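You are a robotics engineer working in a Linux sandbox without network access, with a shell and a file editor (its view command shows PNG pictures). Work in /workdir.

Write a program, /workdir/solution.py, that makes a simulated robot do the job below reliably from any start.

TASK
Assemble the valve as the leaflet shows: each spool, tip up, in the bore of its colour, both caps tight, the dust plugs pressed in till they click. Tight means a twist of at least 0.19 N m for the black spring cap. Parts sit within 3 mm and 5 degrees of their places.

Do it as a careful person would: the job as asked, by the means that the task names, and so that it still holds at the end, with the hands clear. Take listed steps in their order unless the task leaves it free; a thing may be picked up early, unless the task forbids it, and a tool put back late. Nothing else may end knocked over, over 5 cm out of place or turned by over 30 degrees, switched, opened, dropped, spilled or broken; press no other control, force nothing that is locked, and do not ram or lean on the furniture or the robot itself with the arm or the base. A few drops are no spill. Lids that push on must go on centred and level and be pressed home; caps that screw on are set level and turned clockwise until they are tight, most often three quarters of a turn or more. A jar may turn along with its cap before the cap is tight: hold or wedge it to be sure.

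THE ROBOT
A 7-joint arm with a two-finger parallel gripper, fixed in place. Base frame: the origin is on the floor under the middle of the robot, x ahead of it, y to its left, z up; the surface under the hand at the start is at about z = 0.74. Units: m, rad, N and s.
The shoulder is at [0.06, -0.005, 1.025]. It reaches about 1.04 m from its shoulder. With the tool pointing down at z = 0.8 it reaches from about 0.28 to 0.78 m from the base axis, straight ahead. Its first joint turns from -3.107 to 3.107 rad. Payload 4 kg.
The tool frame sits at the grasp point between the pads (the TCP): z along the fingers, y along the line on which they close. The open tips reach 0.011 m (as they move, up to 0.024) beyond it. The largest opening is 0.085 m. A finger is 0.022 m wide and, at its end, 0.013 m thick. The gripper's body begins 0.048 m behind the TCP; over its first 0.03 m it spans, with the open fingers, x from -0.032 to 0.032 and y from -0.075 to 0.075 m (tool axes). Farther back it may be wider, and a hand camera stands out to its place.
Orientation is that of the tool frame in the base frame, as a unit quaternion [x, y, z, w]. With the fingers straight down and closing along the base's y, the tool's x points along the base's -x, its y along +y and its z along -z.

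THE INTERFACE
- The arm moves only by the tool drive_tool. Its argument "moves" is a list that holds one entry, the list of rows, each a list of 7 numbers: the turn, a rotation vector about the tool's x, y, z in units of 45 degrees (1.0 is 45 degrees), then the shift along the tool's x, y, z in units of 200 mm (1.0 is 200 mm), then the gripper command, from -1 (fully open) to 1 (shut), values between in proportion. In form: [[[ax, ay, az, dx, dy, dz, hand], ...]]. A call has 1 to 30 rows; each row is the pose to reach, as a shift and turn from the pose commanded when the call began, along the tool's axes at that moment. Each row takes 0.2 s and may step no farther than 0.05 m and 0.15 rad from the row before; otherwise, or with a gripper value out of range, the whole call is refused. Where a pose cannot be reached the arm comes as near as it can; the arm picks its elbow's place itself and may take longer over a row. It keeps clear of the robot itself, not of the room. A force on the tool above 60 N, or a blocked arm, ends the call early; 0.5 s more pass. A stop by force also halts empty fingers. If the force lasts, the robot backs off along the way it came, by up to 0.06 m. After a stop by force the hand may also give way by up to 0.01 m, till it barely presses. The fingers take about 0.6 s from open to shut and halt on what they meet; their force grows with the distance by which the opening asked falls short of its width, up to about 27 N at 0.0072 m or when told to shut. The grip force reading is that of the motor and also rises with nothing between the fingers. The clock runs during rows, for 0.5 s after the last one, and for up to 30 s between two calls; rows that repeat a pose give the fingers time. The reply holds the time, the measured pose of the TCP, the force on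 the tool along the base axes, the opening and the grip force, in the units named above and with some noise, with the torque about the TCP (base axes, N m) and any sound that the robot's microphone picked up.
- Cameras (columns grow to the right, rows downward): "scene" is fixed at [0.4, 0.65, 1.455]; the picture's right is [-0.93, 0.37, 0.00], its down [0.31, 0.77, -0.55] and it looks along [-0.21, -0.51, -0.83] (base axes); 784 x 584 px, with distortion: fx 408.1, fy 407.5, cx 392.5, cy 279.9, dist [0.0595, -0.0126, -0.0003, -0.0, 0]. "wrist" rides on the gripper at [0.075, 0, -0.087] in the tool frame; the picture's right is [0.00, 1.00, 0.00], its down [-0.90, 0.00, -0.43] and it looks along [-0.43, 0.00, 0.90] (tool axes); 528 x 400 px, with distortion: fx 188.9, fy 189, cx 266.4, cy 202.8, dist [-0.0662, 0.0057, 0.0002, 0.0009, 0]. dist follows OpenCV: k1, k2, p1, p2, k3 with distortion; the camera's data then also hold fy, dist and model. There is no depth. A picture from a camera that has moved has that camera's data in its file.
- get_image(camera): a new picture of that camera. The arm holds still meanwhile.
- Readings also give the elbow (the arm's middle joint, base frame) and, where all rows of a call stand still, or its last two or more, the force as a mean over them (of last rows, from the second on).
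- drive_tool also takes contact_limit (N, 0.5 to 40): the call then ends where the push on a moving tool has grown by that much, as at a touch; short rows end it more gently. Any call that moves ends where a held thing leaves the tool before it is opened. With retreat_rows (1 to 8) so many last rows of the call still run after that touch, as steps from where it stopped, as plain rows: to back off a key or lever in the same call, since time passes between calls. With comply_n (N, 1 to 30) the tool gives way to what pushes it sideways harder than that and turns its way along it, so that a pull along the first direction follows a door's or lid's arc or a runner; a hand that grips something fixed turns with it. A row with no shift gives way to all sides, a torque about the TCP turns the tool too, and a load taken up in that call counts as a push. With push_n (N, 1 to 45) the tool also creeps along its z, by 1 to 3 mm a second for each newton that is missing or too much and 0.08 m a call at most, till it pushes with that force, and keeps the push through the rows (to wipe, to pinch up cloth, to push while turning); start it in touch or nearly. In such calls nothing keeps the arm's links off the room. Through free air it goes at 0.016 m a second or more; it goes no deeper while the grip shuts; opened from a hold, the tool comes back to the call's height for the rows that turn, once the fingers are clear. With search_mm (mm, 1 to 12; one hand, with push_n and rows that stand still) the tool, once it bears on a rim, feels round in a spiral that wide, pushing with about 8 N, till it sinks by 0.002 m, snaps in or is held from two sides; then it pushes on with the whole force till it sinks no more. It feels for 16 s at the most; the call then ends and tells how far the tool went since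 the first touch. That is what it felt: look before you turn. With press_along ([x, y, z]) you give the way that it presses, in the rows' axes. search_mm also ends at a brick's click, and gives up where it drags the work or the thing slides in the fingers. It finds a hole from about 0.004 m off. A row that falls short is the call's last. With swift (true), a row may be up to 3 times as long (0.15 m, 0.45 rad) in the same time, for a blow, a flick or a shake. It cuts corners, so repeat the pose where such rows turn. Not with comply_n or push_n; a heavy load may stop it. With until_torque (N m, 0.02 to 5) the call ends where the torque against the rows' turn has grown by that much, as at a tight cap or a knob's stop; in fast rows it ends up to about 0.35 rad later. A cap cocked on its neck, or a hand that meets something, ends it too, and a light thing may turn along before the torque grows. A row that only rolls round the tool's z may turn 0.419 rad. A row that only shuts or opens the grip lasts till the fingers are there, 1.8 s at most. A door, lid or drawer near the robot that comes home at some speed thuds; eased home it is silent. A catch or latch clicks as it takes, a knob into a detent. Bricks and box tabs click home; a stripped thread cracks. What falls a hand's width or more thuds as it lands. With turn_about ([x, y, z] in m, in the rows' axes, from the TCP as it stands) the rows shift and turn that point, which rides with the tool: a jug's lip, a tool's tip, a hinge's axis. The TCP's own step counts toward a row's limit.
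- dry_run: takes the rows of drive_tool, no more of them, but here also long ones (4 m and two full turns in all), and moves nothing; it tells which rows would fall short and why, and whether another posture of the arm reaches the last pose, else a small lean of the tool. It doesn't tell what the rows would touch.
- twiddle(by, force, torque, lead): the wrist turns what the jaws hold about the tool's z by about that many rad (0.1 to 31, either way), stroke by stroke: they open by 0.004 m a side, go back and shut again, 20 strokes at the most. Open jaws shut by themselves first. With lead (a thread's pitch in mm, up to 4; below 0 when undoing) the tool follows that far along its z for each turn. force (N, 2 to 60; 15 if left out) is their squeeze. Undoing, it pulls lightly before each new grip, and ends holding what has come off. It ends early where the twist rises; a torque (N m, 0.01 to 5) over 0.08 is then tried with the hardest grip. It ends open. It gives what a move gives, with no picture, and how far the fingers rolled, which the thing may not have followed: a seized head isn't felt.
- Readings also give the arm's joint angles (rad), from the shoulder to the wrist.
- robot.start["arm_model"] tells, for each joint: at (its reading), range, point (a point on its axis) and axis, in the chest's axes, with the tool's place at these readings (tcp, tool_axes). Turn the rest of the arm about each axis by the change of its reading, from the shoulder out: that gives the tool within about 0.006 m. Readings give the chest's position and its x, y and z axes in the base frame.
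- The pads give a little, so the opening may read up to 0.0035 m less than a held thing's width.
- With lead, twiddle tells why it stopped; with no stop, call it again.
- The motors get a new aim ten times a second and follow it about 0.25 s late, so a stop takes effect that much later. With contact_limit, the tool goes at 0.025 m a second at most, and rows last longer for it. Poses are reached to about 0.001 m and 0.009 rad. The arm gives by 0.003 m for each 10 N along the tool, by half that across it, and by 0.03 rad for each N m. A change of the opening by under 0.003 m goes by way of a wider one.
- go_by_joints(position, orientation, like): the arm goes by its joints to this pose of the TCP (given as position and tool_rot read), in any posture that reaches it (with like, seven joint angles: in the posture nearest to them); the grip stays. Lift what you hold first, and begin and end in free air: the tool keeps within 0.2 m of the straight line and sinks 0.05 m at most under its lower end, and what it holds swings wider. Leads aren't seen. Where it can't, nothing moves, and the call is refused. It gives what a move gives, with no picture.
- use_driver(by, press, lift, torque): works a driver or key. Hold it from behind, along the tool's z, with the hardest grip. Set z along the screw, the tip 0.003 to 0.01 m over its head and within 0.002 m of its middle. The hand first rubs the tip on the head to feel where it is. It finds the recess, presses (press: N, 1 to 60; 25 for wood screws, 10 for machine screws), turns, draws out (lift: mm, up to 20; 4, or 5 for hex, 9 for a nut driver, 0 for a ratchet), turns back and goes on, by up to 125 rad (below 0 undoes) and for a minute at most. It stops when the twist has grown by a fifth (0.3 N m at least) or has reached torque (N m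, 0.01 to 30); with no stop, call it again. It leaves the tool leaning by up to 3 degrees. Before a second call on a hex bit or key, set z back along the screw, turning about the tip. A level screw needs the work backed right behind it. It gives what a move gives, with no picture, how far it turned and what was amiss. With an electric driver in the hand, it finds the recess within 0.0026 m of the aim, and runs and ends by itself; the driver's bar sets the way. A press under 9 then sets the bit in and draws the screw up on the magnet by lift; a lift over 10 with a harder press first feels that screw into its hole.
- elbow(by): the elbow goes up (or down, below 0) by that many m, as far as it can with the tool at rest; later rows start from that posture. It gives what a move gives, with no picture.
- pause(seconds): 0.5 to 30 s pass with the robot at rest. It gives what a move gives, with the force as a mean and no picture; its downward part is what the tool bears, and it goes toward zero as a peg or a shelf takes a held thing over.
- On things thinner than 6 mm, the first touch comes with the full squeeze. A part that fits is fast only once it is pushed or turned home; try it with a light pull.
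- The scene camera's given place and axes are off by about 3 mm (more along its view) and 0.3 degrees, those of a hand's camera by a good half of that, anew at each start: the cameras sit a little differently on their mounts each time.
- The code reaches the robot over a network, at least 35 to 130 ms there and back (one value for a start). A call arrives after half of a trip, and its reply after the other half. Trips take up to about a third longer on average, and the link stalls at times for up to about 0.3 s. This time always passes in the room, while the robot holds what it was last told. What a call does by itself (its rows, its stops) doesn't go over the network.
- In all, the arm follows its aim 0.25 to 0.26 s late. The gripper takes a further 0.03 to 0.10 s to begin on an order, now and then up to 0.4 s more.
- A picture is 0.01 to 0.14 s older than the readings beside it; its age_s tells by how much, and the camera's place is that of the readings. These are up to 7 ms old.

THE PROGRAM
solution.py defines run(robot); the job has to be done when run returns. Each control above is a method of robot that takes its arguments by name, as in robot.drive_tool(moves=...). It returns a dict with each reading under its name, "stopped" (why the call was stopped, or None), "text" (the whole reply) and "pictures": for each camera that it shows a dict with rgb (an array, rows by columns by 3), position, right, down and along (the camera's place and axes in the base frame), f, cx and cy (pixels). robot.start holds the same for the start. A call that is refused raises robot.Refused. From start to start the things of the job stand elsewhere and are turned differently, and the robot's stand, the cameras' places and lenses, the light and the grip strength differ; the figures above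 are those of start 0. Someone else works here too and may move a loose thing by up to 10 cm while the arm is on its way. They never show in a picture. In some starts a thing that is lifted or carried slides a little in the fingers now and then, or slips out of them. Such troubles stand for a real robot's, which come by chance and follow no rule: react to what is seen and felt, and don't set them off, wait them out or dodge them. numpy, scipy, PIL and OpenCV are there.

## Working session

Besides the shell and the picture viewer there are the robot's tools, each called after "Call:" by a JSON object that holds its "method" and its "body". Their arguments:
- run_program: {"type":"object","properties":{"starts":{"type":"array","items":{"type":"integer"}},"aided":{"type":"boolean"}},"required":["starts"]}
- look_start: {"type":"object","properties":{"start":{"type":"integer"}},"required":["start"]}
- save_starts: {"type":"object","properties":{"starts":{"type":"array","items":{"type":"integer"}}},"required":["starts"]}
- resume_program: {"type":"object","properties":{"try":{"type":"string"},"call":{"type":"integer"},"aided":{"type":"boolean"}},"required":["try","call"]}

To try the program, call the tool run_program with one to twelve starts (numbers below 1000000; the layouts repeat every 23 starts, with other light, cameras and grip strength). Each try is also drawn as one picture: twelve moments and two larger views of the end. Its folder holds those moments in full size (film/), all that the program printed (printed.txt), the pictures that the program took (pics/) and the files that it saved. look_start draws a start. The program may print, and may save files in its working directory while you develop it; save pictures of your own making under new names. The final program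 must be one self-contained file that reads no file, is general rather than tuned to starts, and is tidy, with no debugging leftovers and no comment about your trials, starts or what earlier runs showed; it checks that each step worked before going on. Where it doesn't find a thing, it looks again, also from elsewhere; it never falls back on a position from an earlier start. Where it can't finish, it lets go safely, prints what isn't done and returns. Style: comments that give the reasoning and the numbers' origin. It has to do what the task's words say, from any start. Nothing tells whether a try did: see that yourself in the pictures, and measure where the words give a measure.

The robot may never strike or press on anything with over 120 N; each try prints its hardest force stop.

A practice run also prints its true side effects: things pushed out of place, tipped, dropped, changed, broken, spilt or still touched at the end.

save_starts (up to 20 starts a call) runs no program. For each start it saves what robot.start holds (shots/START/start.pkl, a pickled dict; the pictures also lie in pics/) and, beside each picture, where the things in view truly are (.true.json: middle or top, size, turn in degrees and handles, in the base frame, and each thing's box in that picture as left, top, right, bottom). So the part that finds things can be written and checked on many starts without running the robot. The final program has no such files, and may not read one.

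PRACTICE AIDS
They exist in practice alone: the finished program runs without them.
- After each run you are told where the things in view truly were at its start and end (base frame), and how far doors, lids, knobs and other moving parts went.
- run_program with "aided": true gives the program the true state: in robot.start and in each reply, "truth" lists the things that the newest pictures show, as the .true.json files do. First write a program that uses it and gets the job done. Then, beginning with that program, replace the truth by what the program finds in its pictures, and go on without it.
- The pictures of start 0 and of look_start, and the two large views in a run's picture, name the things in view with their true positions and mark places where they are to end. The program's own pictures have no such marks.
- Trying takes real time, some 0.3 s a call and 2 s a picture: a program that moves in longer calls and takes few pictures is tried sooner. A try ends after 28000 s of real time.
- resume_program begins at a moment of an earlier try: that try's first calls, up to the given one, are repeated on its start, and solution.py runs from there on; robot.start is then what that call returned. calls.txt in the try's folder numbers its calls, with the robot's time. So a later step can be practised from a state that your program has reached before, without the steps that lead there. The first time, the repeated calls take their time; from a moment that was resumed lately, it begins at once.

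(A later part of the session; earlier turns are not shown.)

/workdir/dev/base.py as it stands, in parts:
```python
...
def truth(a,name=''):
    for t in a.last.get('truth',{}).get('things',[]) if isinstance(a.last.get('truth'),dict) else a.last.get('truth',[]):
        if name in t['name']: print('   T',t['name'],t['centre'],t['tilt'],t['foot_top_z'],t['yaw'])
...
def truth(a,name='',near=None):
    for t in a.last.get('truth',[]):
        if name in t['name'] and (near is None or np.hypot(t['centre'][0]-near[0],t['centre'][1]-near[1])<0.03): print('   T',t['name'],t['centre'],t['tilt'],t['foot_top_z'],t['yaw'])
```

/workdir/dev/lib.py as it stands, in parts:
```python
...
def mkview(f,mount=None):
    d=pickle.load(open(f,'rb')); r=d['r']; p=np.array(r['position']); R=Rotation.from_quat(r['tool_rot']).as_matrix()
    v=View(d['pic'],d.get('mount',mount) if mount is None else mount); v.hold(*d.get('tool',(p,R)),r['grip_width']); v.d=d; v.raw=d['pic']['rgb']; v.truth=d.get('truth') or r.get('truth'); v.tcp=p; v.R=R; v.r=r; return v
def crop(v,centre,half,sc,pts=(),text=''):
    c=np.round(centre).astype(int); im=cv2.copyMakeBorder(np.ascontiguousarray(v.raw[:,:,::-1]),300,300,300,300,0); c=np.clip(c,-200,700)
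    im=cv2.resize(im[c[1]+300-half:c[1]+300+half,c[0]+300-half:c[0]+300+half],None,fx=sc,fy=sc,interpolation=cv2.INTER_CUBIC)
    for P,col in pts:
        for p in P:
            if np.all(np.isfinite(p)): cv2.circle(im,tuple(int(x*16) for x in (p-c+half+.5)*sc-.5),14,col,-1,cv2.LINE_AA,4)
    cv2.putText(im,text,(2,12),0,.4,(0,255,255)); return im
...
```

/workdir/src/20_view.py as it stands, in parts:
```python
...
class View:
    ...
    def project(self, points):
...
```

View /workdir/start0/pics/000_scene.png

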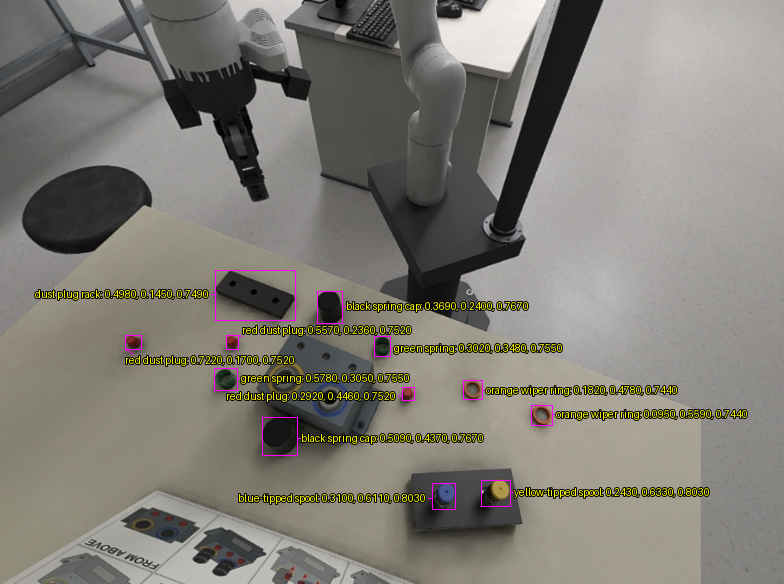

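```bash
cd /workdir && ls runs/013_start0 | head -80; cat dev/lib.py dev/lay.py dev/t9.py dev/t6.py; cat runs/013_start0/log.txt | cut -c1-220 | head -150
```

```text
000.pkl
001.pkl
002.pkl
003.pkl
004.pkl
005.pkl
006.pkl
007.pkl
008.pkl
009.pkl
010.pkl
011.pkl
012.pkl
013.pkl
014.pkl
015.pkl
016.pkl
017.pkl
018.pkl
019.pkl
020.pkl
021.pkl
022.pkl
023.pkl
024.pkl
025.pkl
026.pkl
027.pkl
028.pkl
029.pkl
030.pkl
031.pkl
032.pkl
033.pkl
034.pkl
035.pkl
036.pkl
037.pkl
038.pkl
039.pkl
040.pkl
041.pkl
042.pkl
043.pkl
044.pkl
045.pkl
046.pkl
047.pkl
048.pkl
049.pkl
050.pkl
051.pkl
052.pkl
053.pkl
calls.txt
film
film.png
log.txt
pics
printed.txt
solution.py
import glob,pickle,sys,time,json
sys.path.insert(0,'/workdir/dev')
exec(''.join(open(f).read() for f in sorted(glob.glob('/workdir/src/*.py'))))
from mont import mont
np.set_printoptions(suppress=True,precision=2,linewidth=200)
def mkview(f,mount=None):
    d=pickle.load(open(f,'rb')); r=d['r']; p=np.array(r['position']); R=Rotation.from_quat(r['tool_rot']).as_matrix()
    v=View(d['pic'],d.get('mount',mount) if mount is None else mount); v.hold(*d.get('tool',(p,R)),r['grip_width']); v.d=d; v.raw=d['pic']['rgb']; v.truth=d.get('truth') or r.get('truth'); v.tcp=p; v.R=R; v.r=r; return v
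def crop(v,centre,half,sc,pts=(),text=''):
    c=np.round(centre).astype(int); im=cv2.copyMakeBorder(np.ascontiguousarray(v.raw[:,:,::-1]),300,300,300,300,0); c=np.clip(c,-200,700)
    im=cv2.resize(im[c[1]+300-half:c[1]+300+half,c[0]+300-half:c[0]+300+half],None,fx=sc,fy=sc,interpolation=cv2.INTER_CUBIC)
    for P,col in pts:
        for p in P:
            if np.all(np.isfinite(p)): cv2.circle(im,tuple(int(x*16) for x in (p-c+half+.5)*sc-.5),14,col,-1,cv2.LINE_AA,4)
    cv2.putText(im,text,(2,12),0,.4,(0,255,255)); return im
def drawpart(v,part,half=40,sc=4,text='',blockers=(),dots=True):
    pl,n=silhouette(v,part); px=v.project(pl); ok=v.shows(pl,blockers); o=v.edges(px,n,part.kind.colour,2)
    return crop(v,px.mean(0),half,sc,[(px[ok],(255,255,0)),((px+o[:,None]*n)[ok],(255,0,255))] if dots else [],text)
import sys,json,pickle,glob; sys.path.insert(0,'dev')
import numpy as np,cv2
V=pickle.load(open('dev/valves.pkl','rb'))
def things(L):
    T={}
    for s in (L,L+23):
        for f in glob.glob(f'shots/{s}/pics/*.true.json'):
            for t in json.load(open(f))['things']: T[(t['name'],tuple(t['centre']))]=t
    return list(T.values())
if __name__=='__main__':
  im=np.full((750,1600,3),255,np.uint8); P=lambda u,v:(int(800+u*1500),int(400-v*1500))
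  cv2.rectangle(im,P(-.075,.031),P(.075,-.079),(0,0,0)); cv2.rectangle(im,P(-.099,.015),P(.099,-.062),(0,0,0))
  col={'red':(0,0,220),'ora':(0,140,255),'gre':(0,150,0),'bla':(0,0,0),'blu':(255,0,0),'yel':(0,200,200)}
  for L in range(23):
    _,b,y=V[L]; m=(b+y)/2; a=np.round(np.arctan2(*(y-b)[::-1])/(np.pi/4))*np.pi/4; u=np.array([np.cos(a),np.sin(a)]); v=np.array([-u[1],u[0]]); T=things(L); o=[]
    for t in T:
        c=np.array(t['centre'][:2])-m; c=(c@u,c@v)
        if t['name'][:3] in col: cv2.circle(im,P(*c),int(t['size'][0]*750),col[t['name'][:3]],1,cv2.LINE_AA); cv2.putText(im,str(L),(P(*c)[0]-8,P(*c)[1]+4),0,.4,col[t['name'][:3]])
        r=np.hypot(t['centre'][0]-.06,t['centre'][1])
        if r>0.70: o.append(f"{t['name'].split()[0]}:{r:.3f}")
    sh=np.array([.06,0])-m; cv2.drawMarker(im,P(sh@u,max(sh@v,-.22)),(128,128,128))
    print(L,len(T),'bore r %.3f'%max(np.hypot(*(b-[.06,0])),np.hypot(*(y-[.06,0]))),' '.join(o))
  cv2.imwrite('view/a.png',im)
exec(open('dev/lib.py').read())
import lay
KN={'red':PLUG,'ora':RING,'gre':SPRING,'bla':CAP,'blu':SPOOLS['blue'],'yel':SPOOLS['yellow'],'dus':RACK,'gra':PALLET}
C=pickle.load(open('dev/cal012.pkl','rb'))
A=tool_axes(0.3,0.4); h=Part(RING,[0,0,0]).relative_to(np.zeros(3),A); print(-np.arctan2(h.axis[0],-h.axis[2]), (A@[.011,0,0])[2])
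for L in range(23):
    if L in C: _,mid,yaw,_,T=C[L]
    else:
        _,b,y=lay.V[L]; mid=(b+y)/2; yaw=np.round(np.arctan2(*(y-b)[::-1])/(np.pi/4))*np.pi/4; T=lay.things(L)
    b=Bench(Valve(mid,yaw)); o=''; t0=time.time()
    for t in T:
        k=KN.get(t['name'][:3])
        if k and t['tilt']<5 and all(apart(p.foot,t['centre'])>.003 for p in b.loose): b.loose.append(Part(k,[*t['centre'][:2],t['foot_top_z'][0]],turn(np.radians(t['yaw'])*UP)))
        if t['name']=='leaflet':
            R=turn(np.radians(t['yaw'])*UP); b.leaflet=[span_box((-0.22,-0.005,0),(0.22,0.12,.328),at_height(t['centre'],.74)+R@[0,-.0925,0],R@turn([-np.arctan2(*LEAFLET[1:]),0,0]))]
    for k in (SPOOLS['blue'],SPOOLS['yellow'],RING,SPRING,CAP,PLUG):
        for p in [p for p in b.loose if p.kind is k]:
            g=plan_grip(p,b.obstacles(p)); b.loose.remove(p)
            if g is None: o+=f' {k.name}: NONE r={apart(p.foot,SHOULDER):.3f}'
            elif g.lean or g.room<.006: o+=f' | {k.name} r{apart(p.foot,SHOULDER):.2f} lean{np.degrees(g.lean):.0f} sw{np.degrees(swing(g.point,g.heading)):.0f} room{g.room*1e3:.1f}'
            if k.colour in BORES: b.fitted.append(Part(k,b.valve.place(*BORES[k.colour],.761)))
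    print(L,'%.0fs'%(time.time()-t0),o)
exec(open('dev/lib.py').read())
from multiprocessing import Pool
C=pickle.load(open('dev/cal012.pkl','rb'))
def one(s):
    d,mid,yaw,m,T=C[s]; V=[mkview(f,m) for f in sorted(glob.glob(d+'/00*.pkl'))]; b=Bench(Valve(mid,yaw)); t=time.time(); b.chart(V); t1=time.time(); b.search(V); t2=time.time()
    lf=[t for t in T if t['name']=='leaflet'][0]; o=f'{s} t {t1-t:.1f} {t2-t1:.1f} '
    if b.leaflet:
        L=b.leaflet[0]; foot=L.centre-L.axes@[0,.0575,L.half[2]]; A=turn(np.radians(lf['yaw'])*UP); o+=f"leaf {((foot-lf['centre'])@A+[0,.0965,0])[:2]*1e3} {np.degrees(np.arctan2(L.axes[1,0],L.axes[0,0]))-lf['yaw']:.1f} "
    o+=' MISSING %s'%[k.name for k in STOCK if b.missing(k)>0] if any(b.missing(k)>0 for k in STOCK) else ''
    for p in b.loose:
        t=min(T,key=lambda t:apart(t['centre'],p.middle)); e=np.linalg.norm(np.array(t['centre'])-p.middle)*1e3
        o+=f" {p.kind.name[-4:]} {p.match:.2f}"+(f"[e{e:.1f} seen{p.seen:.1f} tilt {np.degrees(np.arccos(p.axis[2].clip(-1,1))):.0f} {t['name'][:8]}]" if e>2.5 or not p.upright() else '')
    return o
with Pool(2) as P:
    for o in P.map(one,sorted(C)): print(o)
   0.0 >> survey 
   1.4      d1  z1.0835 err[ 0.  -0.1  0. ] F[-0.16  0.01 -0.14] w0.085  
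   7.4      d27  z1.0185 err[ 0.81 -0.91 -0.19] F[ 0.06  0.13 -0.23] w0.085  
   7.4    pic 0
   7.4 elbow {'by': 0.2} | None | out of reach, approached as far as the arm can: row 1 [0.5845, 0.1888, 1.0185]
  12.1      d16  z0.9777 err[-0.1   0.92  1.08] F[-0.1  -0.09 -0.09] w0.085  
  12.1    pic 1
  15.9      d16  z1.0212 err[ 2.37 -0.76  2.51] F[-0.08  0.29  0.07] w0.085  
  15.9    pic 2
  22.4      d28  z0.9017 err[ 0.47 -1.   -0.6 ] F[-0.17  0.41  0.02] w0.085  
  22.4    pic 3
  26.9      d19  z0.8815 err[ 1.27 -0.22 -0.8 ] F[-0.22  0.07 -0.36] w0.085  
  26.9    pic 4
  31.5      d20  z0.9020 err[-0.12  0.16 -0.3 ] F[0.02 0.1  0.1 ] w0.085  
  31.5    pic 5
  36.0      d19  z0.8915 err[ 0.19 -0.6  -0.8 ] F[-0.06 -0.1  -0.24] w0.085  
  36.0    pic 6
  36.0    fit_valve -> (<valve [445.54 402.43] -45.03>,[ 0.87  0.69 -0.31  0.3  -0.47  0.39],0.9577)
  36.0    fit_valve -> (<valve [445.51 402.43] -44.98>,[ 0.53  0.69 -0.26  0.33  1.52 -0.03],0.9621)
  36.0    found <blue spool [310.69 611.36 752.99] ax[0. 0.] m0.97 s2.00>
  36.0    found <yellow spool [244.16 633.33 752.75] ax[ 0. -0.] m0.93 s2.00>
  36.0    found <pallet [277.37 622.5  740.  ] ax[-0.  0.] m0.93 s3.01>
  36.0    found <rack [499.41 144.75 740.  ] ax[ 0. -0.] m1.00 s4.40>
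  36.0    found <wiper ring [183.27 478.37 740.1 ] ax[-0.  0.] m0.85 s4.47>
  36.0    found <wiper ring [ 95.65 558.99 739.5 ] ax[-0. -0.] m0.69 s3.00>
  36.0    found <spring [578.6  305.19 740.06] ax[0. 0.] m0.95 s6.58>
  36.0    found <spring [303.39 348.43 739.57] ax[0. 0.] m0.93 s6.21>
  36.0    found <dust plug [557.76 236.67 740.47] ax[-0.  0.] m1.00 s5.74>
  36.0    found <dust plug [722.1  170.   740.81] ax[-0. -0.] m0.98 s3.00>
  36.0    found <dust plug [293.31 445.9  740.14] ax[0. 0.] m0.98 s5.51>
  36.0    found <spring cap [369.83 239.98 739.89] ax[-0.  0.] m0.99 s6.03>
  36.0    found <spring cap [509.71 437.32 739.64] ax[ 0. -0.] m0.80 s5.54>
  36.0 >> take  blue spool
  36.0    plan_grip -> <grip [310.69 611.36 853.91] sw0 lean0.0 op38 room20.6>
  50.1      d26  z0.9047 err[ 0.91 -0.06  0.79] F[-0.21  0.03 -0.15] w0.0376  
  50.1    pic 7
  52.2      d3 {'contact_limit': 6} z0.8730 err[-0.41  0.35 -0.91] F[0.1 0.2 0.1] w0.0376  
  53.9      d6 {'contact_limit': 6} z0.8536 err[ 0.29 -0.15 -0.25] F[ 0.9 -0.5 -0.3] w0.0376  
  54.9      d2  z0.8541 err[0.19 0.05 0.25] F[-0.25  0.06  0.02] w0.0376  
  56.0      d1  z0.8543 err[-0.01  0.15  0.45] F[-0.1 -0.1  0.2] w0.022  
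  56.0    pic 8
  56.0    measure -> <blue spool [ -1.48  -0.16 101.26] ax[4.62 0.5 ] m0.96 s0.64>
  58.1      d7  z0.8843 err[-0.81  0.45  0.45] F[ 0.7  0.4 -2.5] w0.022  
  58.1 >> fit  blue spool (-0.0400,0.0000)
  58.1 >> carry  [417.21 430.7  761.  ]
  58.1    plan_placing -> <grip [417.97 431.38 862.26] sw0 lean-0.3 op32 room4.0>
  62.6      d19  z0.9475 err[-1.37  1.52 -0.76] F[ 0.24 -0.07 -2.81] w0.022  
  62.6    pic 9
  62.6    measure -> <blue spool [ -1.51  -0.13 101.36] ax[4.14 0.5 ] m0.53 s0.65>
  62.6    fit_valve -> (<valve [445.61 402.29] -44.98>,[ 0.53  0.69 -0.26  0.33  1.52 -0.03],0.9633)
  64.0      d3  z0.9364 err[-1.7   0.88 -1.46] foot[ 0.9  -1.69  0.04] Fh[ 0.1   0.98 -2.3 ] w0.022  
  64.9      d2  z0.9377 err[-1.51  0.27 -1.33] foot[0.53 0.2  1.34] Fh[ 0.27  1.25 -3.6 ] w0.022  
  65.9      d2  z0.9378 err[-1.15  0.65 -1.36] foot[-0.41  0.08  1.44] Fh[-0.21 -0.69 -3.1 ] w0.022  
  66.8      d2  z0.9380 err[ 0.31  0.66 -1.2 ] foot[-1.01  1.14  1.64] Fh[ 1.02 -0.46 -1.9 ] w0.022  
  67.8      d2  z0.9383 err[ 0.12  0.21 -0.79] foot[0.26 0.37 1.94] Fh[-0.38 -0.96 -3.2 ] w0.022  
  68.8      d2  z0.9381 err[ 0.22 -0.23 -0.64] foot[0.34 0.43 1.74] Fh[-0.72 -0.07 -2.2 ] w0.022  
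  70.3      d5  z0.9382 err[ 0.22 -0.23 -0.54] foot[0.34 0.43 1.84] Fh[ 0.27 -0.1  -2.79] w0.022  
  70.3 >> ease_down  0.8320 [ -250.  -150. -2790.]
  71.7      d4  z0.9369 err[ 0.12  0.07 -1.14] foot[0.17 0.16 0.54] Fh[-0.08 -0.12 -2.47] w0.022  
  73.0      d4  z0.9360 err[ 0.12  0.07 -1.34] foot[ 0.17  0.16 -0.36] Fh[ 0.06  0.05 -2.48] w0.022  
  74.4      d4  z0.9353 err[ 0.12 -0.03 -1.34] foot[ 0.25  0.23 -1.06] Fh[ 0.38 -0.24 -2.33] w0.022  
  75.8      d4  z0.9356 err[ 0.22  0.37 -0.34] foot[-0.57 -0.41 -0.76] Fh[ 1.39 -0.16 -1.23] w0.022  
  77.1      d4  z0.9356 err[0.29 0.45 0.36] foot[-0.57 -0.41 -0.76] Fh[ 1.23 -0.32 -0.57] w0.022  
  78.5      d4  z0.9335 err[-0.23 -0.59 -1.04] foot[ 0.66 -0.18 -2.86] Fh[ 0.51 -0.83 -2.77] w0.022  
  79.8      d4  z0.9336 err[-0.23 -0.59 -0.24] foot[ 0.66 -0.18 -2.76] Fh[ 0.8  -0.71 -2.85] w0.022  
  81.2      d4  z0.9327 err[-0.45 -0.19 -0.44] foot[ 0.36 -0.58 -3.67] Fh[ 0.56 -0.65 -2.64] w0.022  
  81.2    ease_down -> True
  84.2      d23 {'contact_limit': 4} z0.9051 err[-0.35  0.31 40.3 ] foot[ -0.28  -0.73 -31.27] Fh[-0.47  0.26 -3.2 ] w0.022 stopped in row 12: the force on the tool changed b 
  84.2 >> ease_down  0.8007 [ -250.  -150. -2790.] 5
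  85.5      d4  z0.9053 err[-0.42  0.28  0.9 ] foot[ -0.28  -0.73 -31.07] Fh[ 0.45  0.11 -3.73] w0.022  
  86.9      d4  z0.9053 err[-0.22  0.18  1.6 ] foot[ -0.33  -0.51 -31.07] Fh[ 1.46 -1.87 -0.5 ] w0.022  
  88.2      d4  z0.9043 err[-0.21  0.16  1.3 ] foot[ -0.2   -0.67 -32.07] Fh[ 1.22 -0.93  0.18] w0.022  
  89.6      d4  z0.9017 err[-0.19  0.18 -0.6 ] foot[ -0.14  -0.75 -34.67] Fh[ 0.16 -0.26 -2.54] w0.022  
  89.6    ease_down -> True
  90.7      d13 {'contact_limit': 4} z0.9013 err[-0.29  0.08 36.33] foot[  0.    -0.76 -35.07] Fh[ 0.36  0.03 -2.8 ] w0.022 stopped in row 3: the force on the tool changed by 
  90.7 >> ease_down  0.7969 [ -250.  -150. -2790.] 5
  92.0      d4  z0.9005 err[-0.49  0.18 -0.1 ] foot[  0.05  -0.98 -35.87] Fh[ 0.14 -0.45 -2.34] w0.022  
  93.4      d4  z0.9000 err[-0.29  0.08  0.1 ] foot[  0.1   -1.03 -36.37] Fh[ 1.18 -1.8  -1.5 ] w0.022  
  94.8      d4  z0.8995 err[0.   0.14 0.3 ] foot[ -0.14  -0.75 -36.87] Fh[ 0.71 -0.66 -2.09] w0.022  
  96.1      d4  z0.8982 err[-0.2   0.14 -0.3 ] foot[ -0.01  -0.9  -38.17] Fh[ 0.18 -0.35 -2.42] w0.022  
  96.1    ease_down -> True
  98.0      d12 {'contact_limit': 4} z0.8861 err[-0.3   0.04 21.43] foot[  0.4   -0.82 -50.27] Fh[ 1.    0.04 -2.  ] w0.022 stopped in row 7: the force on the tool changed by 
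  98.0 >> ease_down  0.7817 [ -250.  -150. -2790.] 5
  99.3      d4  z0.8852 err[-0.3   0.24 -0.2 ] foot[ -0.03  -1.04 -51.17] Fh[ 0.23  0.13 -2.74] w0.022  
 100.7      d4  z0.8853 err[-0.3   0.24  0.6 ] foot[ -0.03  -1.04 -51.07] Fh[ 0.24 -0.19 -2.65] w0.022  
 102.1      d4  z0.8844 err[-0.4   0.04  0.4 ] foot[  0.19  -0.99 -51.97] Fh[ 0.06  0.2  -2.93] w0.022  
 103.4      d4  z0.8844 err[-0.2   0.14  1.1 ] foot[  0.17  -0.99 -51.97] Fh[ 2.74 -0.61 -0.34] w0.022  
 104.8      d4  z0.8834 err[-0.1  0.3  0.8] foot[  0.05  -0.98 -52.97] Fh[ 1.8  -1.65 -0.18] w0.022  
 106.2      d4  z0.8833 err[-0.09  0.32  1.4 ] foot[ -0.    -1.05 -53.07] Fh[ 1.47 -0.78  2.11] w0.022  
 107.5      d4  z0.8808 err[-0.26 -0.23 -0.4 ] foot[  0.83  -0.99 -55.57] Fh[ 0.06 -0.41 -0.23] w0.022  
 107.5    ease_down -> True
 107.5 >> ease_down  0.7580 [ -250.  -150. -2790.] 4
 108.9      d4  z0.8804 err[-0.26 -0.13 -0.1 ] foot[  0.84  -0.87 -55.97] Fh[ 0.21 -0.21 -2.62] w0.022  
 110.2      d4  z0.8796 err[-0.16  0.07 -0.2 ] foot[  0.44  -0.83 -56.77] Fh[-0.28  0.82 -2.71] w0.022  
 111.6      d4  z0.8787 err[-0.16 -0.31 -0.4 ] foot[  0.78  -0.77 -57.67] Fh[-0.53 -0.86 -2.75] w0.022  
 113.0      d4  z0.8779 err[-0.16 -0.52 -0.5 ] foot[  0.86  -0.71 -58.47] Fh[-0.13 -0.71 -2.75] w0.022  
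 114.3      d4  z0.8779 err[-0.16 -0.52  0.2 ] foot[  0.86  -0.71 -58.47] Fh[-0.39 -0.6  -2.47] w0.022  
 115.7      d4  z0.8766 err[-0.06 -0.01 -0.4 ] foot[  0.79  -1.   -59.76] Fh[ 1.56  0.41 -2.66] w0.022  
 117.0      d4  z0.8760 err[-0.02 -0.07 -0.3 ] foot[  0.58  -0.7  -60.37] Fh[ 1.09 -0.07 -2.53] w0.022  
 118.4      d4  z0.8751 err[-0.17  0.09 -0.5 ] foot[  0.62  -0.92 -61.27] Fh[ 0.59  0.05 -2.11] w0.022  
 119.7      d4  z0.8751 err[-0.17  0.09  0.2 ] foot[  0.62  -0.92 -61.27] Fh[ 0.    0.17 -2.6 ] w0.022  
 121.1      d4  z0.8740 err[-0.07  0.09 -0.2 ] foot[  0.56  -0.84 -62.37] Fh[ 0.34  0.02 -2.63] w0.022  
 122.5      d4  z0.8733 err[-0.17 -0.11 -0.2 ] foot[  0.78  -0.79 -63.07] Fh[ 0.02 -0.01 -2.43] w0.022  
 123.8      d4  z0.8726 err[-0.37 -0.51 -0.2 ] foot[  1.04  -1.06 -63.77] Fh[-1.34 -0.54 -2.62] w0.022  
 125.2      d4  z0.8715 err[-0.04 -0.06 -0.6 ] foot[  0.68  -0.85 -64.87] Fh[ 0.48  0.11 -2.64] w0.022  
 126.5      d4  z0.8704 err[-0.24 -0.26 -1.  ] foot[  0.69  -0.97 -65.97] Fh[ 0.64  0.24 -2.59] w0.022  
 127.9      d4  z0.8704 err[-0.24 -0.26 -0.3 ] foot[  0.69  -0.97 -65.97] Fh[ 0.37  0.3  -2.31] w0.022  
 129.2      d4  z0.8697 err[-0.34 -0.26 -0.3 ] foot[  0.76  -1.05 -66.67] Fh[ 0.13  0.06 -2.51] w0.022  
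 130.6      d4  z0.8685 err[-0.04 -0.16 -0.8 ] foot[  0.76  -0.78 -67.87] Fh[ 2.51  0.36 -2.41] w0.022  
 132.0      d4  z0.8679 err[ 0.07 -0.16 -0.7 ] foot[  0.64  -0.75 -68.47] Fh[ 0.56  0.22 -2.71] w0.022  
 133.3      d4  z0.8677 err[ 0.07 -0.16 -0.2 ] foot[  0.64  -0.75 -68.67] Fh[-0.05  0.18 -2.51] w0.022  
 134.7      d4  z0.8669 err[-0.53  0.04 -0.3 ] foot[  0.77  -1.08 -69.47] Fh[ 0.16  1.42 -2.53] w0.022  
 136.0      d4  z0.8662 err[-0.56  0.23 -0.3 ] foot[  0.63  -1.06 -70.17] Fh[-0.05  1.13 -1.89] w0.022  
 137.4      d4  z0.8651 err[-0.47  0.28 -0.7 ] foot[  0.96  -0.9  -71.26] Fh[ 1.72  1.08 -2.25] w0.022  
 138.8      d4  z0.8651 err[-0.37  0.47 -0.  ] foot[  0.89  -0.82 -71.26] Fh[ 1.92  1.17 -2.4 ] w0.022  
 140.1      d4  z0.8642 err[-0.27  0.57 -0.2 ] foot[  0.64  -0.77 -72.17] Fh[ 0.79  0.96 -2.81] w0.022  
 141.5      d4  z0.8633 err[-0.41  0.68 -0.4 ] foot[  0.7   -0.85 -73.07] Fh[ 0.51  0.4  -2.67] w0.022  
 142.8      d4  z0.8623 err[-0.31  0.68 -0.7 ] foot[  0.64  -0.77 -74.07] Fh[ 0.14 -0.08 -2.58] w0.022  
 144.2      d4  z0.8621 err[-0.31  0.68 -0.2 ] foot[  0.64  -0.77 -74.27] Fh[ 0.83  0.1  -0.88] w0.022  
 145.6      d4  z0.8621 err[-0.31  0.68  0.5 ] foot[  0.64  -0.77 -74.27] Fh[0.61 0.26 2.02] w0.022  
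 145.6    ease_down -> False
 146.9      d1  z0.8623 err[-0.41  0.48  0.7 ] foot[  0.86  -0.73 -74.07] Fh[ 0.13  0.14 -0.27] w0.0324  
 149.5      d10  z0.9210 err[ 0.19  0.48 -1.  ] F[0.12 0.04 0.13] w0.0324  
 149.5    pic 10
 149.5 >> take  yellow spool
 149.5    plan_grip -> <grip [244.22 633.29 853.66] sw0 lean0.0 op38 room56.1>
 153.2      d15  z0.9040 err[-1.92  2.11  0.34] F[ 0.05  0.07 -0.03] w0.0384  
 153.2    pic 11
 155.2      d3 {'contact_limit': 6} z0.8734 err[ 0.07  0.71 -0.26] F[ 0.5 -0.2 -0.5] w0.0384  
 157.0      d6 {'contact_limit': 6} z0.8525 err[ 0.67 -0.19 -1.12] F[ 1.   0.1 -0.7] w0.0384  
 158.0      d2  z0.8534 err[ 0.67  0.01 -0.22] F[ 0.03  0.03 -0.09] w0.0384  
 158.9      d2  z0.8543 err[ 1.51 -0.08  0.51] F[0.5 0.2 0.3] w0.0384  
 159.9      d2  z0.8530 err[ 1.09  0.24 -0.25] F[ 1.1  0.4 -0.7] w0.0384  
 160.8      d1  z0.8532 err[ 0.99  0.34 -0.05] F[-0.01 -0.13  0.03] w0.0218  
 160.8    pic 12
 160.8    measure -> <yellow spool [ -1.13  -0.21 100.43] ax[ 2.72 -0.02] m0.92 s0.63>
 163.1      d7  z0.8827 err[-1.51  0.14 -0.55] F[-0.6  0.1 -1.7] w0.0218  
 163.1 >> fit  yellow spool (0.0400,0.0000)
 163.1 >> carry  [473.8  374.15 761.  ]
 163.1    plan_placing -> <grip [474.57 374.58 861.44] sw0 lean-0.2 op32 room3.2>
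 167.4      d22  z0.9912 err[ 1.13 -0.78 43.76] F[-0.2  0.2 -2.3] w0.0003 stopped in row 18: the held thing left the tool; t heard: thud
 167.4    pic 13
 167.4    measure -> <yellow spool [ -1.13  -0.21 100.42] ax[2.77 0.01] m0.00 s0.00>
 167.4    fit_valve -> (<valve [445.57 402.87] -44.98>,[ 0.53  0.69 -0.26  0.33  1.52 -0.03],0.9508)
 170.3      d11  z0.9385 err[-1.14  0.88  1.57] foot[-0.25 -1.76  3.07] Fh[0.05 0.36 0.4 ] w0.0003  
 171.3      d2  z0.9377 err[-0.94  1.85  2.03] foot[-0.85 -0.94  2.27] Fh[-0.61 -0.66 -0.2 ] w0.0003  
 172.2      d2  z0.9366 err[-0.45  1.36  1.55] foot[-0.21  0.51  1.17] Fh[-0.49 -0.09  0.5 ] w0.0003  
 173.2      d2  z0.9377 err[-0.15  1.28  2.38] foot[-0.2   0.37  2.27] Fh[-0.61 -0.52 -1.2 ] w0.0003  
 174.1      d2  z0.9366 err[0.07 1.17 1.9 ] foot[-0.13  0.3   1.17] Fh[-0.56 -0.17 -0.7 ] w0.0003  
 175.1      d2  z0.9368 err[0.31 1.06 1.84] foot[-0.13  0.3   1.37] Fh[ 1.28 -0.08  0.8 ] w0.0003  
```

```bash
cd /workdir && awk '$1>255' runs/013_start0/log.txt | grep -v ">> ease_down\|ease_down ->" | cut -c1-170 | sed 's/err\[[^]]*\]//; s/  */ /g' | head -210
```

```text
 255.3 d4 z0.8861 foot[-0.12 0.28 0.84] Fh[-0.13 -0.02 0.22] w0.03 
 256.8 d4 z0.8838 foot[ 0.25 -0.81 -1.47] Fh[ 0.57 -0.24 0.5 ] w0.03 
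 258.1 d4 z0.8830 foot[ 0.54 -0.84 -2.27] Fh[ 0.27 -0.25 -0.22] w0.03 
 259.5 d4 z0.8831 foot[ 0.39 -0.83 -2.17] Fh[ 0.25 0.12 -0.35] w0.03 
 260.9 d4 z0.8831 foot[ 0.39 -0.83 -2.17] Fh[ 0.18 -0.16 -0.16] w0.03 
 262.2 d4 z0.8821 foot[ 0.42 -0.79 -3.16] Fh[ 1.48 -0.65 -0.03] w0.03 
 264.2 d7 {'contact_limit': 4} z0.8616 foot[ 0.91 -0.12 -23.67] Fh[ 0.53 -1.12 0.8 ] w0.03 
 265.6 d4 z0.8604 foot[ 0.88 -0.4 -24.87] Fh[ 0.08 -0.51 0.31] w0.03 
 266.9 d4 z0.8603 foot[ 0.92 -0.42 -24.96] Fh[ 0.53 -0.2 2.13] w0.03 
 268.3 d4 z0.8603 foot[ 0.67 -0.56 -24.96] Fh[1.13 0.11 3.06] w0.03 
 269.6 d4 z0.8603 foot[ 0.75 -0.49 -24.96] Fh[0.72 0.19 4.26] w0.03 
 271.0 d4 z0.8603 foot[ 0.67 -0.56 -24.96] Fh[ 0.3 -0.24 4.36] w0.03 
 272.4 d1 z0.8602 foot[ 0.95 -0.59 -25.06] Fh[0.09 0.05 0.2 ] w0.0415 
 275.1 d11 z0.9237 F[0.09 0. 0.13] w0.0415 
 275.1 pic 19
 275.1 >> take wiper ring
 275.1 plan_grip -> <grip [ 95.31 558.74 764.91] sw-0 lean0.0 op47 room45.7>
 280.0 d20 z0.8996 F[-0.14 -0.27 -0.15] w0.0474 
 280.0 pic 20
 285.6 d12 {'contact_limit': 6} z0.7790 F[0.3 0.7 0.9] w0.0474 
 286.9 d4 {'contact_limit': 6} z0.7666 F[-0.1 0.1 -0.1] w0.0474 
 287.9 d2 z0.7669 F[-0.03 -0.02 0.12] w0.0474 
 288.8 d2 z0.7646 F[-0.3 1.1 -0.5] w0.0474 
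 289.8 d1 z0.7647 F[0.15 0.06 0.31] w0.0304 
 289.8 pic 21
 289.8 measure -> <wiper ring [-1.19 -0.03 25. ] ax[5.55 4.83] m0.89 s0.80>
 291.9 d7 z0.7947 F[-0.6 0.4 0.8] w0.0304 
 291.9 >> fit wiper ring (0.0400,0.0000)
 291.9 >> carry [473.8 374.15 835. ]
 291.9 plan_placing -> <grip [474.6 374.84 860.01] sw0 lean-0.3 op41 room4.5>
 297.9 d26 z0.9000 F[-0.03 -0.17 -0.11] w0.0304 
 297.9 pic 22
 297.9 measure -> <wiper ring [-0.9 -0.18 24.49] ax[17.63 4.75] m0.99 s0.81>
 297.9 fit_valve -> (<valve [445.61 402.55] -44.98>,[ 0.53 0.69 -0.26 0.33 1.52 -0.03],0.9588)
 299.3 d3 z0.8883 foot[-0.6 -0.87 2.8 ] Fh[-0.24 -0.86 0.5 ] w0.0304 
 300.3 d2 z0.8888 foot[ 0.02 -0.49 3.3 ] Fh[-0.34 -0.23 0.7 ] w0.0304 
 301.2 d2 z0.8864 foot[-0.58 0.19 0.9 ] Fh[ 0.22 -0.2 0. ] w0.0304 
 302.2 d2 z0.8876 foot[-0.13 -0.5 2.1 ] Fh[0.14 0.15 1.1 ] w0.0304 
 303.2 d2 z0.8874 foot[-0.06 -0.43 1.9 ] Fh[0.21 0.08 0.3 ] w0.0304 
 304.1 d2 z0.8860 foot[ 0.09 -0.56 0.5 ] Fh[-0.19 -0.5 -0.1 ] w0.0304 
 305.7 d5 z0.8861 foot[ 0.09 -0.56 0.6 ] Fh[ 0.18 0.17 -0.05] w0.0304 
 307.0 d4 z0.8859 foot[ 0.66 -0.68 0.4 ] Fh[-0.27 0.12 -0.01] w0.0304 
 308.4 d4 z0.8847 foot[ 0.73 -0.6 -0.8 ] Fh[-0.24 0.14 0.12] w0.0304 
 309.8 d4 z0.8847 foot[ 0.73 -0.6 -0.8 ] Fh[-0.14 0.23 0.15] w0.0304 
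 311.1 d4 z0.8829 foot[ 1.17 0.62 -2.6 ] Fh[ 0.02 -0.14 -0.33] w0.0304 
 312.5 d4 z0.8820 foot[ 0.27 0.23 -3.5 ] Fh[ 0.25 -0.29 -0.19] w0.0304 
 314.4 d7 {'contact_limit': 4} z0.8610 foot[ -0.48 1.18 -24.5 ] Fh[-0.1 0.63 -0.3 ] w0.0304 
 315.8 d4 z0.8618 foot[ -1.14 1.51 -23.7 ] Fh[-0.07 -0.08 -0.01] w0.0304 
 317.2 d4 z0.8604 foot[ -0.24 0.42 -25.1 ] Fh[-0.39 0.02 -0.04] w0.0304 
 318.5 d4 z0.8599 foot[ -0.38 0.41 -25.6 ] Fh[-0.19 -0.02 0.86] w0.0304 
 319.9 d4 z0.8598 foot[ -0.3 0.34 -25.7 ] Fh[0.14 0.08 2.42] w0.0304 
 321.2 d4 z0.8598 foot[ -0.3 0.34 -25.7 ] Fh[ 0.15 -0.03 2.64] w0.0304 
 322.6 d4 z0.8598 foot[ -0.36 0.45 -25.7 ] Fh[ 0.63 -0.04 4.05] w0.0304 
 324.0 d1 z0.8596 foot[ -0.16 0.35 -25.9 ] Fh[ 0.01 -0.17 -0.01] w0.0413 
 326.7 d11 z0.9242 F[ 0.18 -0.32 0.24] w0.0413 
 326.7 pic 23
 326.7 >> take spring
 326.7 plan_grip -> <grip [303.39 348.43 768.04] sw-0 lean0.0 op45 room20.6>
 330.4 d14 z0.8969 F[-0.24 0.12 0.03] w0.0456 
 330.4 pic 24
 335.6 d11 {'contact_limit': 6} z0.7872 F[-0.4 0.4 -0.1] w0.0456 
 337.2 d5 {'contact_limit': 6} z0.7691 F[-0.6 0.2 0. ] w0.0456 
 338.1 d2 z0.7694 F[-0.29 -0.07 -0.12] w0.0456 
 339.1 d2 z0.7694 F[ 0.8 -0.6 0.2] w0.0456 
 340.0 d2 z0.7668 F[-0.6 -0.3 -1.3] w0.0456 
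 341.0 d2 z0.7681 F[-0.2 -0.2 0.6] w0.0456 
 342.5 d1 z0.7681 F[-0.03 -0.09 -0.03] w0.0279 
 342.5 pic 25
 342.5 measure -> <spring [-2.45 0.26 28.59] ax[ 1.95 -1.1 ] m0.97 s0.55>
 344.5 d7 z0.7985 F[-0.2 0.2 -0.9] w0.0279 
 344.5 >> fit spring (-0.0400,0.0000)
 344.5 >> carry [417.21 430.7 844. ]
 344.5 plan_placing -> <grip [418.52 432.72 872.6 ] sw-0 lean-0.1 op39 room7.2>
 348.4 d16 z0.9031 F[ 0.28 0.02 -0.04] w0.0279 
 348.4 pic 26
 348.4 measure -> <spring [-2.69 0.18 28.87] ax[ 4.59 -1.03] m0.95 s0.55>
 348.4 fit_valve -> (<valve [445.64 402.4 ] -44.98>,[ 0.53 0.69 -0.26 0.33 1.52 -0.03],0.9522)
 349.7 d3 z0.8932 foot[-2.13 -1.97 3.31] Fh[-0.2 0.09 -0.9 ] w0.0279 
 350.7 d2 z0.8918 foot[ 1.04 -0.15 1.91] Fh[-0.11 0.3 -0.3 ] w0.0279 
 351.6 d2 z0.8906 foot[ 0.03 -0.33 0.71] Fh[ 0.32 -1.03 -0.5 ] w0.0279 
 352.6 d2 z0.8917 foot[-0.36 0.77 1.81] Fh[ 0.13 -0.15 0.3 ] w0.0279 
 353.5 d2 z0.8915 foot[0.95 0.43 1.61] Fh[ 0.04 0.42 -0.5 ] w0.0279 
 354.5 d2 z0.8913 foot[-0.02 0.67 1.41] Fh[-0.06 -1.34 -1. ] w0.0279 
 356.1 d5 z0.8914 foot[-0.02 0.67 1.51] Fh[-0.05 0.08 0.05] w0.0279 
 357.4 d4 z0.8903 foot[-0.17 0.54 0.41] Fh[-0.17 0.02 -0.18] w0.0279 
 358.8 d4 z0.8905 foot[ 0.17 -0.35 0.61] Fh[ 0.33 -0.06 0.12] w0.0279 
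 360.1 d4 z0.8891 foot[-0.73 -0.83 -0.79] Fh[ 0.13 0.16 -0.1 ] w0.0279 
 361.5 d4 z0.8890 foot[-0.8 -0.75 -0.89] Fh[-0.16 -0.08 1.84] w0.0279 
 362.8 d4 z0.8892 foot[-0.98 -0.12 -0.69] Fh[ 0.06 -0.79 2.31] w0.0279 
 364.2 d4 z0.8892 foot[-0.76 -0.32 -0.69] Fh[-0.78 -0.44 3.89] w0.0279 
 365.6 d4 z0.8892 foot[-0.76 -0.32 -0.69] Fh[-0.91 -0.8 4.2 ] w0.0279 
 366.9 d4 z0.8892 foot[-0.68 -0.26 -0.69] Fh[-0.55 -0.28 4.04] w0.0279 
 368.7 d6 z0.8995 foot[-0.58 -0.69 9.61] Fh[ 0.07 0.28 -0.18] w0.0279 
 368.7 pic 27
 368.7 measure -> <spring [-2.94 0.16 29.11] ax[ 7.5 -1.08] m0.92 s0.55>
 368.7 fit_valve -> (<valve [445.32 402.39] -44.98>,[ 0.53 0.69 -0.26 0.33 1.52 -0.03],0.9651)
 370.1 d3 z0.8933 foot[-0.62 -1.32 3.16] Fh[-0.46 0.4 0.4 ] w0.0279 
 371.0 d2 z0.8920 foot[ 0.12 -0.33 1.86] Fh[-0.08 -0.06 -0.5 ] w0.0279 
 372.0 d2 z0.8912 foot[-0.95 -0.29 1.06] Fh[-0.3 -0.89 -0.8 ] w0.0279 
 373.0 d2 z0.8924 foot[ 0.07 -0.11 2.26] Fh[-0.73 -0.21 -0.6 ] w0.0279 
 374.5 d5 z0.8922 foot[ 0.14 -0.05 2.06] Fh[ 0.14 -0.2 -0.22] w0.0279 
 375.9 d4 z0.8922 foot[ 0.14 -0.05 2.06] Fh[ 0.02 -0.07 -0.34] w0.0279 
 377.2 d4 z0.8912 foot[-0.07 -0.1 1.06] Fh[0.12 0.04 0.05] w0.0279 
 378.6 d4 z0.8913 foot[-0.07 -0.1 1.16] Fh[-0.15 -0.08 -0.17] w0.0279 
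 379.9 d4 z0.8902 foot[ 0.14 -0.05 0.06] Fh[ 0.01 -0.16 -0.28] w0.0279 
 381.3 d4 z0.8892 foot[ 0.14 -0.05 -0.94] Fh[-0.07 0.21 -0.54] w0.0279 
 382.7 d4 z0.8883 foot[ 0.16 0.06 -1.83] Fh[ 0.21 -0.13 0.65] w0.0279 
 384.0 d4 z0.8879 foot[ 0.54 0.38 -2.23] Fh[ 0.88 -0.48 2.28] w0.0279 
 385.4 d4 z0.8876 foot[ 0.86 -0.01 -2.53] Fh[ 0.93 -0.53 2.22] w0.0279 
 386.7 d4 z0.8854 foot[ 1.08 0.04 -4.73] Fh[ 0.83 -0.53 -0.47] w0.0279 
 388.1 d4 {'contact_limit': 4} z0.8753 foot[ 1.21 -0.08 -14.84] Fh[0.16 0.91 0.1 ] w0.0279 
 389.5 d4 z0.8753 foot[ 1.41 -0.17 -14.84] Fh[ 0.53 -0.07 -0.11] w0.0279 
 390.8 d4 z0.8743 foot[ 1.57 0.34 -15.83] Fh[ 1.01 -1.2 -0.13] w0.0279 
 392.2 d4 z0.8734 foot[ 1.31 -0.13 -16.73] Fh[ 2.66 -1.15 0.54] w0.0279 
 393.5 d4 z0.8733 foot[ 1.31 -0.13 -16.83] Fh[ 2.55 -1.22 0.27] w0.0279 
 394.9 d4 z0.8728 foot[ 1.1 -0.27 -17.33] Fh[ 3.28 -0.94 0.85] w0.0279 
 396.3 d4 z0.8721 foot[ 1.21 -0.12 -18.03] Fh[ 1.26 -0.67 0.69] w0.0279 
 397.6 d4 z0.8721 foot[ 1.05 -0.21 -18.04] Fh[ 0.64 -0.2 2.5 ] w0.0279 
 399.0 d4 z0.8721 foot[ 1.19 -0.26 -18.03] Fh[ 0.81 -0.12 4.24] w0.0279 
 400.4 d1 z0.8720 foot[ 1.27 -0.19 -18.13] Fh[ 0.02 -0.06 0.31] w0.0392 
 402.7 d9 z0.9234 F[0.16 0.14 0.17] w0.0392 
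 402.7 pic 28
 402.7 >> take spring
 402.7 plan_grip -> <grip [578.6 305.19 768.52] sw-0 lean0.0 op45 room9.3>
 406.4 d14 z0.9001 F[ 0.08 0.23 -0.12] w0.0451 
 406.4 pic 29
 411.6 d11 {'contact_limit': 6} z0.7890 F[-0.9 -0.5 -0.2] w0.0451 
 413.1 d5 {'contact_limit': 6} z0.7709 F[ 0.1 -0.5 -0.5] w0.0451 
 414.1 d2 z0.7714 F[-0.1 0.14 0.25] w0.0451 
 415.1 d2 z0.7679 F[-0.7 0.5 -0.5] w0.0451 
 416.0 d2 z0.7683 F[-0.7 -0.8 0.7] w0.0451 
 417.0 d2 z0.7683 F[-0.1 -0.7 0.2] w0.0451 
 418.4 d1 z0.7684 F[ 0.09 -0.01 0.04] w0.0285 
 418.4 pic 30
 418.4 measure -> <spring [-0.97 -0.34 28.42] ax[ 6.48 -1.93] m0.77 s0.57>
 420.5 d7 z0.7984 F[ 0. -0.1 -0.7] w0.0285 
 420.5 >> fit spring (0.0400,0.0000)
 420.5 >> carry [473.8 374.15 844. ]
 420.5 plan_placing -> <grip [474.61 374.43 872.42] sw0 lean-0.4 op39 room7.0>
 424.1 d15 z0.9036 F[-0.02 0.08 -0.39] w0.0285 
 424.1 pic 31
 424.1 measure -> <spring [-1.25 -0.55 27.68] ax[10.2 -1.89] m0.72 s0.58>
 424.1 fit_valve -> (<valve [445.47 402.22] -44.98>,[ 0.53 0.69 -0.26 0.33 1.52 -0.03],0.9633)
 425.7 d3 z0.8922 foot[-0.27 -1.96 3.51] Fh[-0.06 -0.22 -0.9 ] w0.0285 
 426.7 d2 z0.8911 foot[-0.06 0.27 2.41] Fh[-0.43 0.12 -0.5 ] w0.0285 
 428.2 d5 z0.8912 foot[-0.13 0.19 2.51] Fh[-0.1 -0.12 -0.15] w0.0285 
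 429.6 d4 z0.8905 foot[-0.88 -0.48 1.81] Fh[0.14 0.05 0.14] w0.0285 
 430.9 d4 z0.8891 foot[-1.45 -0.36 0.41] Fh[-0.19 -0.13 -0.47] w0.0285 
 432.3 d4 z0.8878 foot[-1.24 -0.28 -0.89] Fh[ 0.09 -0.02 -0.43] w0.0285 
 433.7 d4 z0.8878 foot[-1.38 -0.29 -0.89] Fh[ 0.15 -0.07 -0.14] w0.0285 
 435.0 d4 z0.8879 foot[-0.48 0.11 -0.79] Fh[ 0.09 -0.01 -0.12] w0.0285 
 436.4 d4 z0.8870 foot[-0.55 0.03 -1.69] Fh[ 0.07 0.24 -0.26] w0.0285 
 437.7 d4 z0.8858 foot[-0.48 0.11 -2.89] Fh[ 0.09 0.08 -0.08] w0.0285 
 439.2 d4 z0.8848 foot[-0.27 0.19 -3.89] Fh[ 0.24 -0.07 -0.03] w0.0285 
 440.6 d4 {'contact_limit': 4} z0.8724 foot[ -0.49 -0.13 -16.29] Fh[0.85 0.04 0.2 ] w0.0285 
 441.9 d4 z0.8725 foot[ -0.54 -0.11 -16.19] Fh[-0. -0.11 -0.2 ] w0.0285 
 443.3 d4 z0.8722 foot[ -0.68 -0.11 -16.49] Fh[-0.34 -0.06 1.54] w0.0285 
 444.6 d4 z0.8725 foot[ 0.14 0.01 -16.19] Fh[-0.45 -0.28 2.57] w0.0285 
 446.0 d4 z0.8725 foot[ 0.19 -0.01 -16.19] Fh[ 0.23 -0.2 4.25] w0.0285 
 447.4 d1 z0.8724 foot[ 0.56 0.13 -16.29] Fh[-0.29 -0.05 0.43] w0.0388 
 449.7 d9 z0.9251 F[-0.03 -0.38 0.18] w0.0388 
 449.7 pic 32
 449.7 >> take spring cap
 449.7 plan_grip -> <grip [509.71 437.32 787.36] sw-15 lean0.0 op60 room5.8>
 452.9 d10 z0.8984 F[ 0.2 0.14 -0.26] w0.0607 
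 452.9 pic 33
 457.2 d9 {'contact_limit': 6} z0.8095 F[0.4 0.7 0.8] w0.0607 
 458.8 d5 {'contact_limit': 6} z0.7890 F[-0.3 0.8 1. ] w0.0607 
 459.7 d2 z0.7895 F[ 0.04 -0.26 -0.14] w0.0607 
 460.7 d2 z0.7874 F[ 0.9 -0.3 0.6] w0.0607 
 461.6 d2 z0.7874 F[-0.1 -0.4 -0.2] w0.0607 
 463.1 d1 z0.7875 F[-0.31 -0.27 0.12] w0.0438 
 463.1 pic 34
 463.1 measure -> <spring cap [ 2.56 0.11 47.78] ax[ 4.68 -1.63] m0.15 s0.80>
 465.2 d7 z0.8174 F[-0.1 -0.1 -0.9] w0.0438 
 465.2 >> fit spring cap (-0.0400,0.0000)
 465.2 >> carry [417.21 430.7 831. ]
 465.2 plan_placing -> <grip [415.36 428.62 878.76] sw-0 lean-0.3 op54 room12.4>
 468.8 d15 z0.9348 F[ 0.13 -0.01 -0.85] w0.0438 
 468.8 pic 35
 468.8 measure -> <spring cap [ 0.97 0.09 44.16] ax[26.73 -1.68] m0.51 s0.78>
 468.8 fit_valve -> (<valve [445.71 402.33] -44.98>,[ 0.53 0.69 -0.26 0.33 1.52 -0.03],0.9858)
 470.4 d4 z0.9209 foot[-1.45 0.93 2.78] Fh[-0.03 -0.28 -0.8 ] w0.0438 
 471.3 d2 z0.9207 foot[-0.22 0.08 2.59] Fh[-0.16 -0.13 -0.3 ] w0.0438 
 472.3 d2 z0.9200 foot[ 0.24 -0.97 1.89] Fh[0.01 0.14 0.3 ] w0.0438 
 473.2 d2 z0.9202 foot[ 0.18 -0.89 2.09] Fh[-0.59 -0.22 -1.3 ] w0.0438 
 474.2 d2 z0.9188 foot[-0.21 0.22 0.69] Fh[-0.31 -0.25 -1.8 ] w0.0438 
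 475.8 d5 z0.9185 foot[-0.21 0.22 0.39] Fh[ 0.09 -0.04 -0.92] w0.0438 
 477.1 d4 z0.9186 foot[-0.21 0.22 0.49] Fh[ 0.02 -0.04 -0.88] w0.0438 
 478.5 d4 z0.9177 foot[ 0.02 0.06 -0.42] Fh[-0.26 -0. -0.92] w0.0438 
 479.8 d4 z0.9171 foot[-0.22 0.08 -1.01] Fh[ 0.18 0.02 -1.15] w0.0438 
 481.2 d4 z0.9161 foot[ 0.36 0.16 -2.01] Fh[-0.16 -0.08 -1. ] w0.0438 
 482.6 d4 z0.9156 foot[ 0.43 0.22 -2.51] Fh[-0.14 -0.05 -1.17] w0.0438 
 483.9 d4 z0.9149 foot[ 0.12 -0.03 -3.21] Fh[ 0.06 -0.21 -0.68] w0.0438 
 487.4 d13 {'contact_limit': 4} z0.8793 foot[ -1.53 -0.76 -38.81] Fh[-2.3 -0.97 -0.7 ] w0.0431 stopped in row 13: the force on the tool changed
 488.7 d4 z0.8793 foot[ -1.48 -0.87 -38.81] Fh[-2.37 -0.97 1.47] w0.0431 
 490.1 d4 z0.8793 foot[ -1.48 -0.87 -38.81] Fh[-1.9 -1.85 1.75] w0.0431 
 491.4 d4 z0.8793 foot[ -1.48 -0.87 -38.81] Fh[-1.5 -0.94 3.3 ] w0.0431 
 492.8 d4 z0.8793 foot[ -1.56 -0.84 -38.81] Fh[-1.28 -0.84 4.97] w0.0431 
 494.2 d4 z0.8793 foot[ -1.48 -0.87 -38.81] Fh[ 0.25 -0.22 5.13] w0.0431 
 494.9 d1 {'contact_limit': 4} z0.8793 foot[ -1.56 -0.84 -38.81] Fh[ 0.41 -0.18 7.7 ] w0.0431 
 495.7 d1 {'contact_limit': 4} z0.8793 foot[ -1.68 -0.88 -38.8 ] Fh[ 1.27 -0.77 11.5 ] w0.0431 
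 497.0 d4 z0.8793 foot[ -1.64 -0.8 -38.8 ] Fh[ 3.6 -0.39 12.85] w0.0431 
 498.4 d4 z0.8793 foot[ -1.64 -0.8 -38.8 ] Fh[ 2.04 -0.69 12.85] w0.0431 
 498.4 >> screw (-0.0400,0.0000)
 498.4 twiddle {'by': 12, 'force': 25, 'torque': 0.3, 'lead': 2} | None | fingers rolled: 12.008 | strokes: 5 [0.4161, 0.4308, 0.8762]
 548.3 twiddle {'by': 12, 'force': 25, 'torque': 0.3, 'lead': 2} | the twist at the wrist rose to the torque asked for | fingers rolled: 6.493 | strokes: 4 [0.4164, 0.430
 591.5 d1 z0.8751 foot[ -0.06 0.59 -43.06] Fh[-0.3 -0.06 -0.34] w0.0537 
 593.6 d8 z0.9223 F[0.03 0.39 0.54] w0.0537 
 593.6 pic 36
```

```bash
cd /workdir && cat > dev/t10.py <<'E'
exec(open('dev/lib.py').read())
ims=[]
for n in (7,8,9,12):
    v=mkview(f'runs/013_start0/{n:03d}.pkl'); ims.append(crop(v,(266,215),75,2.6,text=str(n)))
row2=[]
for n in (16,20,24,10):
    v=mkview(f'runs/013_start0/{n:03d}.pkl'); t=[t for t in v.truth['things'] if 'yellow' in t['name']] if isinstance(v.truth,dict) else [t for t in v.truth if 'yellow' in t['name']]
    print(n,t)
    c=v.project(np.array(t[0]['centre'])) if t else (266,200)
    row2.append(crop(v,c,75,2.6,text=str(n)))
cv2.imwrite('view/a.png',np.vstack([np.hstack(ims),np.hstack(row2)]))
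E
python3 dev/t10.py
```

```text
16 [{'name': 'yellow-tipped spool', 'centre': [0.405, 0.61, 0.751], 'size': [0.022, 0.022, 0.1], 'yaw': 111.0, 'tilt': 90, 'foot_top_z': [0.737, 0.766]}]
20 [{'name': 'yellow-tipped spool', 'centre': [0.405, 0.61, 0.751], 'size': [0.022, 0.022, 0.1], 'yaw': 111.0, 'tilt': 90, 'foot_top_z': [0.737, 0.766]}]
24 [{'name': 'yellow-tipped spool', 'centre': [0.405, 0.61, 0.751], 'size': [0.022, 0.022, 0.1], 'yaw': 111.0, 'tilt': 90, 'foot_top_z': [0.737, 0.766]}]
10 [{'name': 'yellow-tipped spool', 'centre': [0.243, 0.633, 0.803], 'size': [0.022, 0.022, 0.1], 'yaw': -18.0, 'tilt': 0, 'foot_top_z': [0.753, 0.853]}]Traceback (most recent call last):
  File "/workdir/dev/t10.py", line 11, in <module>
    cv2.imwrite('view/a.png',np.vstack([np.hstack(ims),np.hstack(row2)]))
                                                       ~~~~~~~~~^^^^^^
    return _nx.concatenate(arrs, 1, dtype=dtype, casting=casting)
           ~~~~~~~~~~~~~~~^^^^^^^^^^^^^^^^^^^^^^^^^^^^^^^^^^^^^^^
ValueError: all the input array dimensions except for the concatenation axis must match exactly, but along dimension 0, the array at index 0 has size 195 and the array at index 1 has size 390
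```

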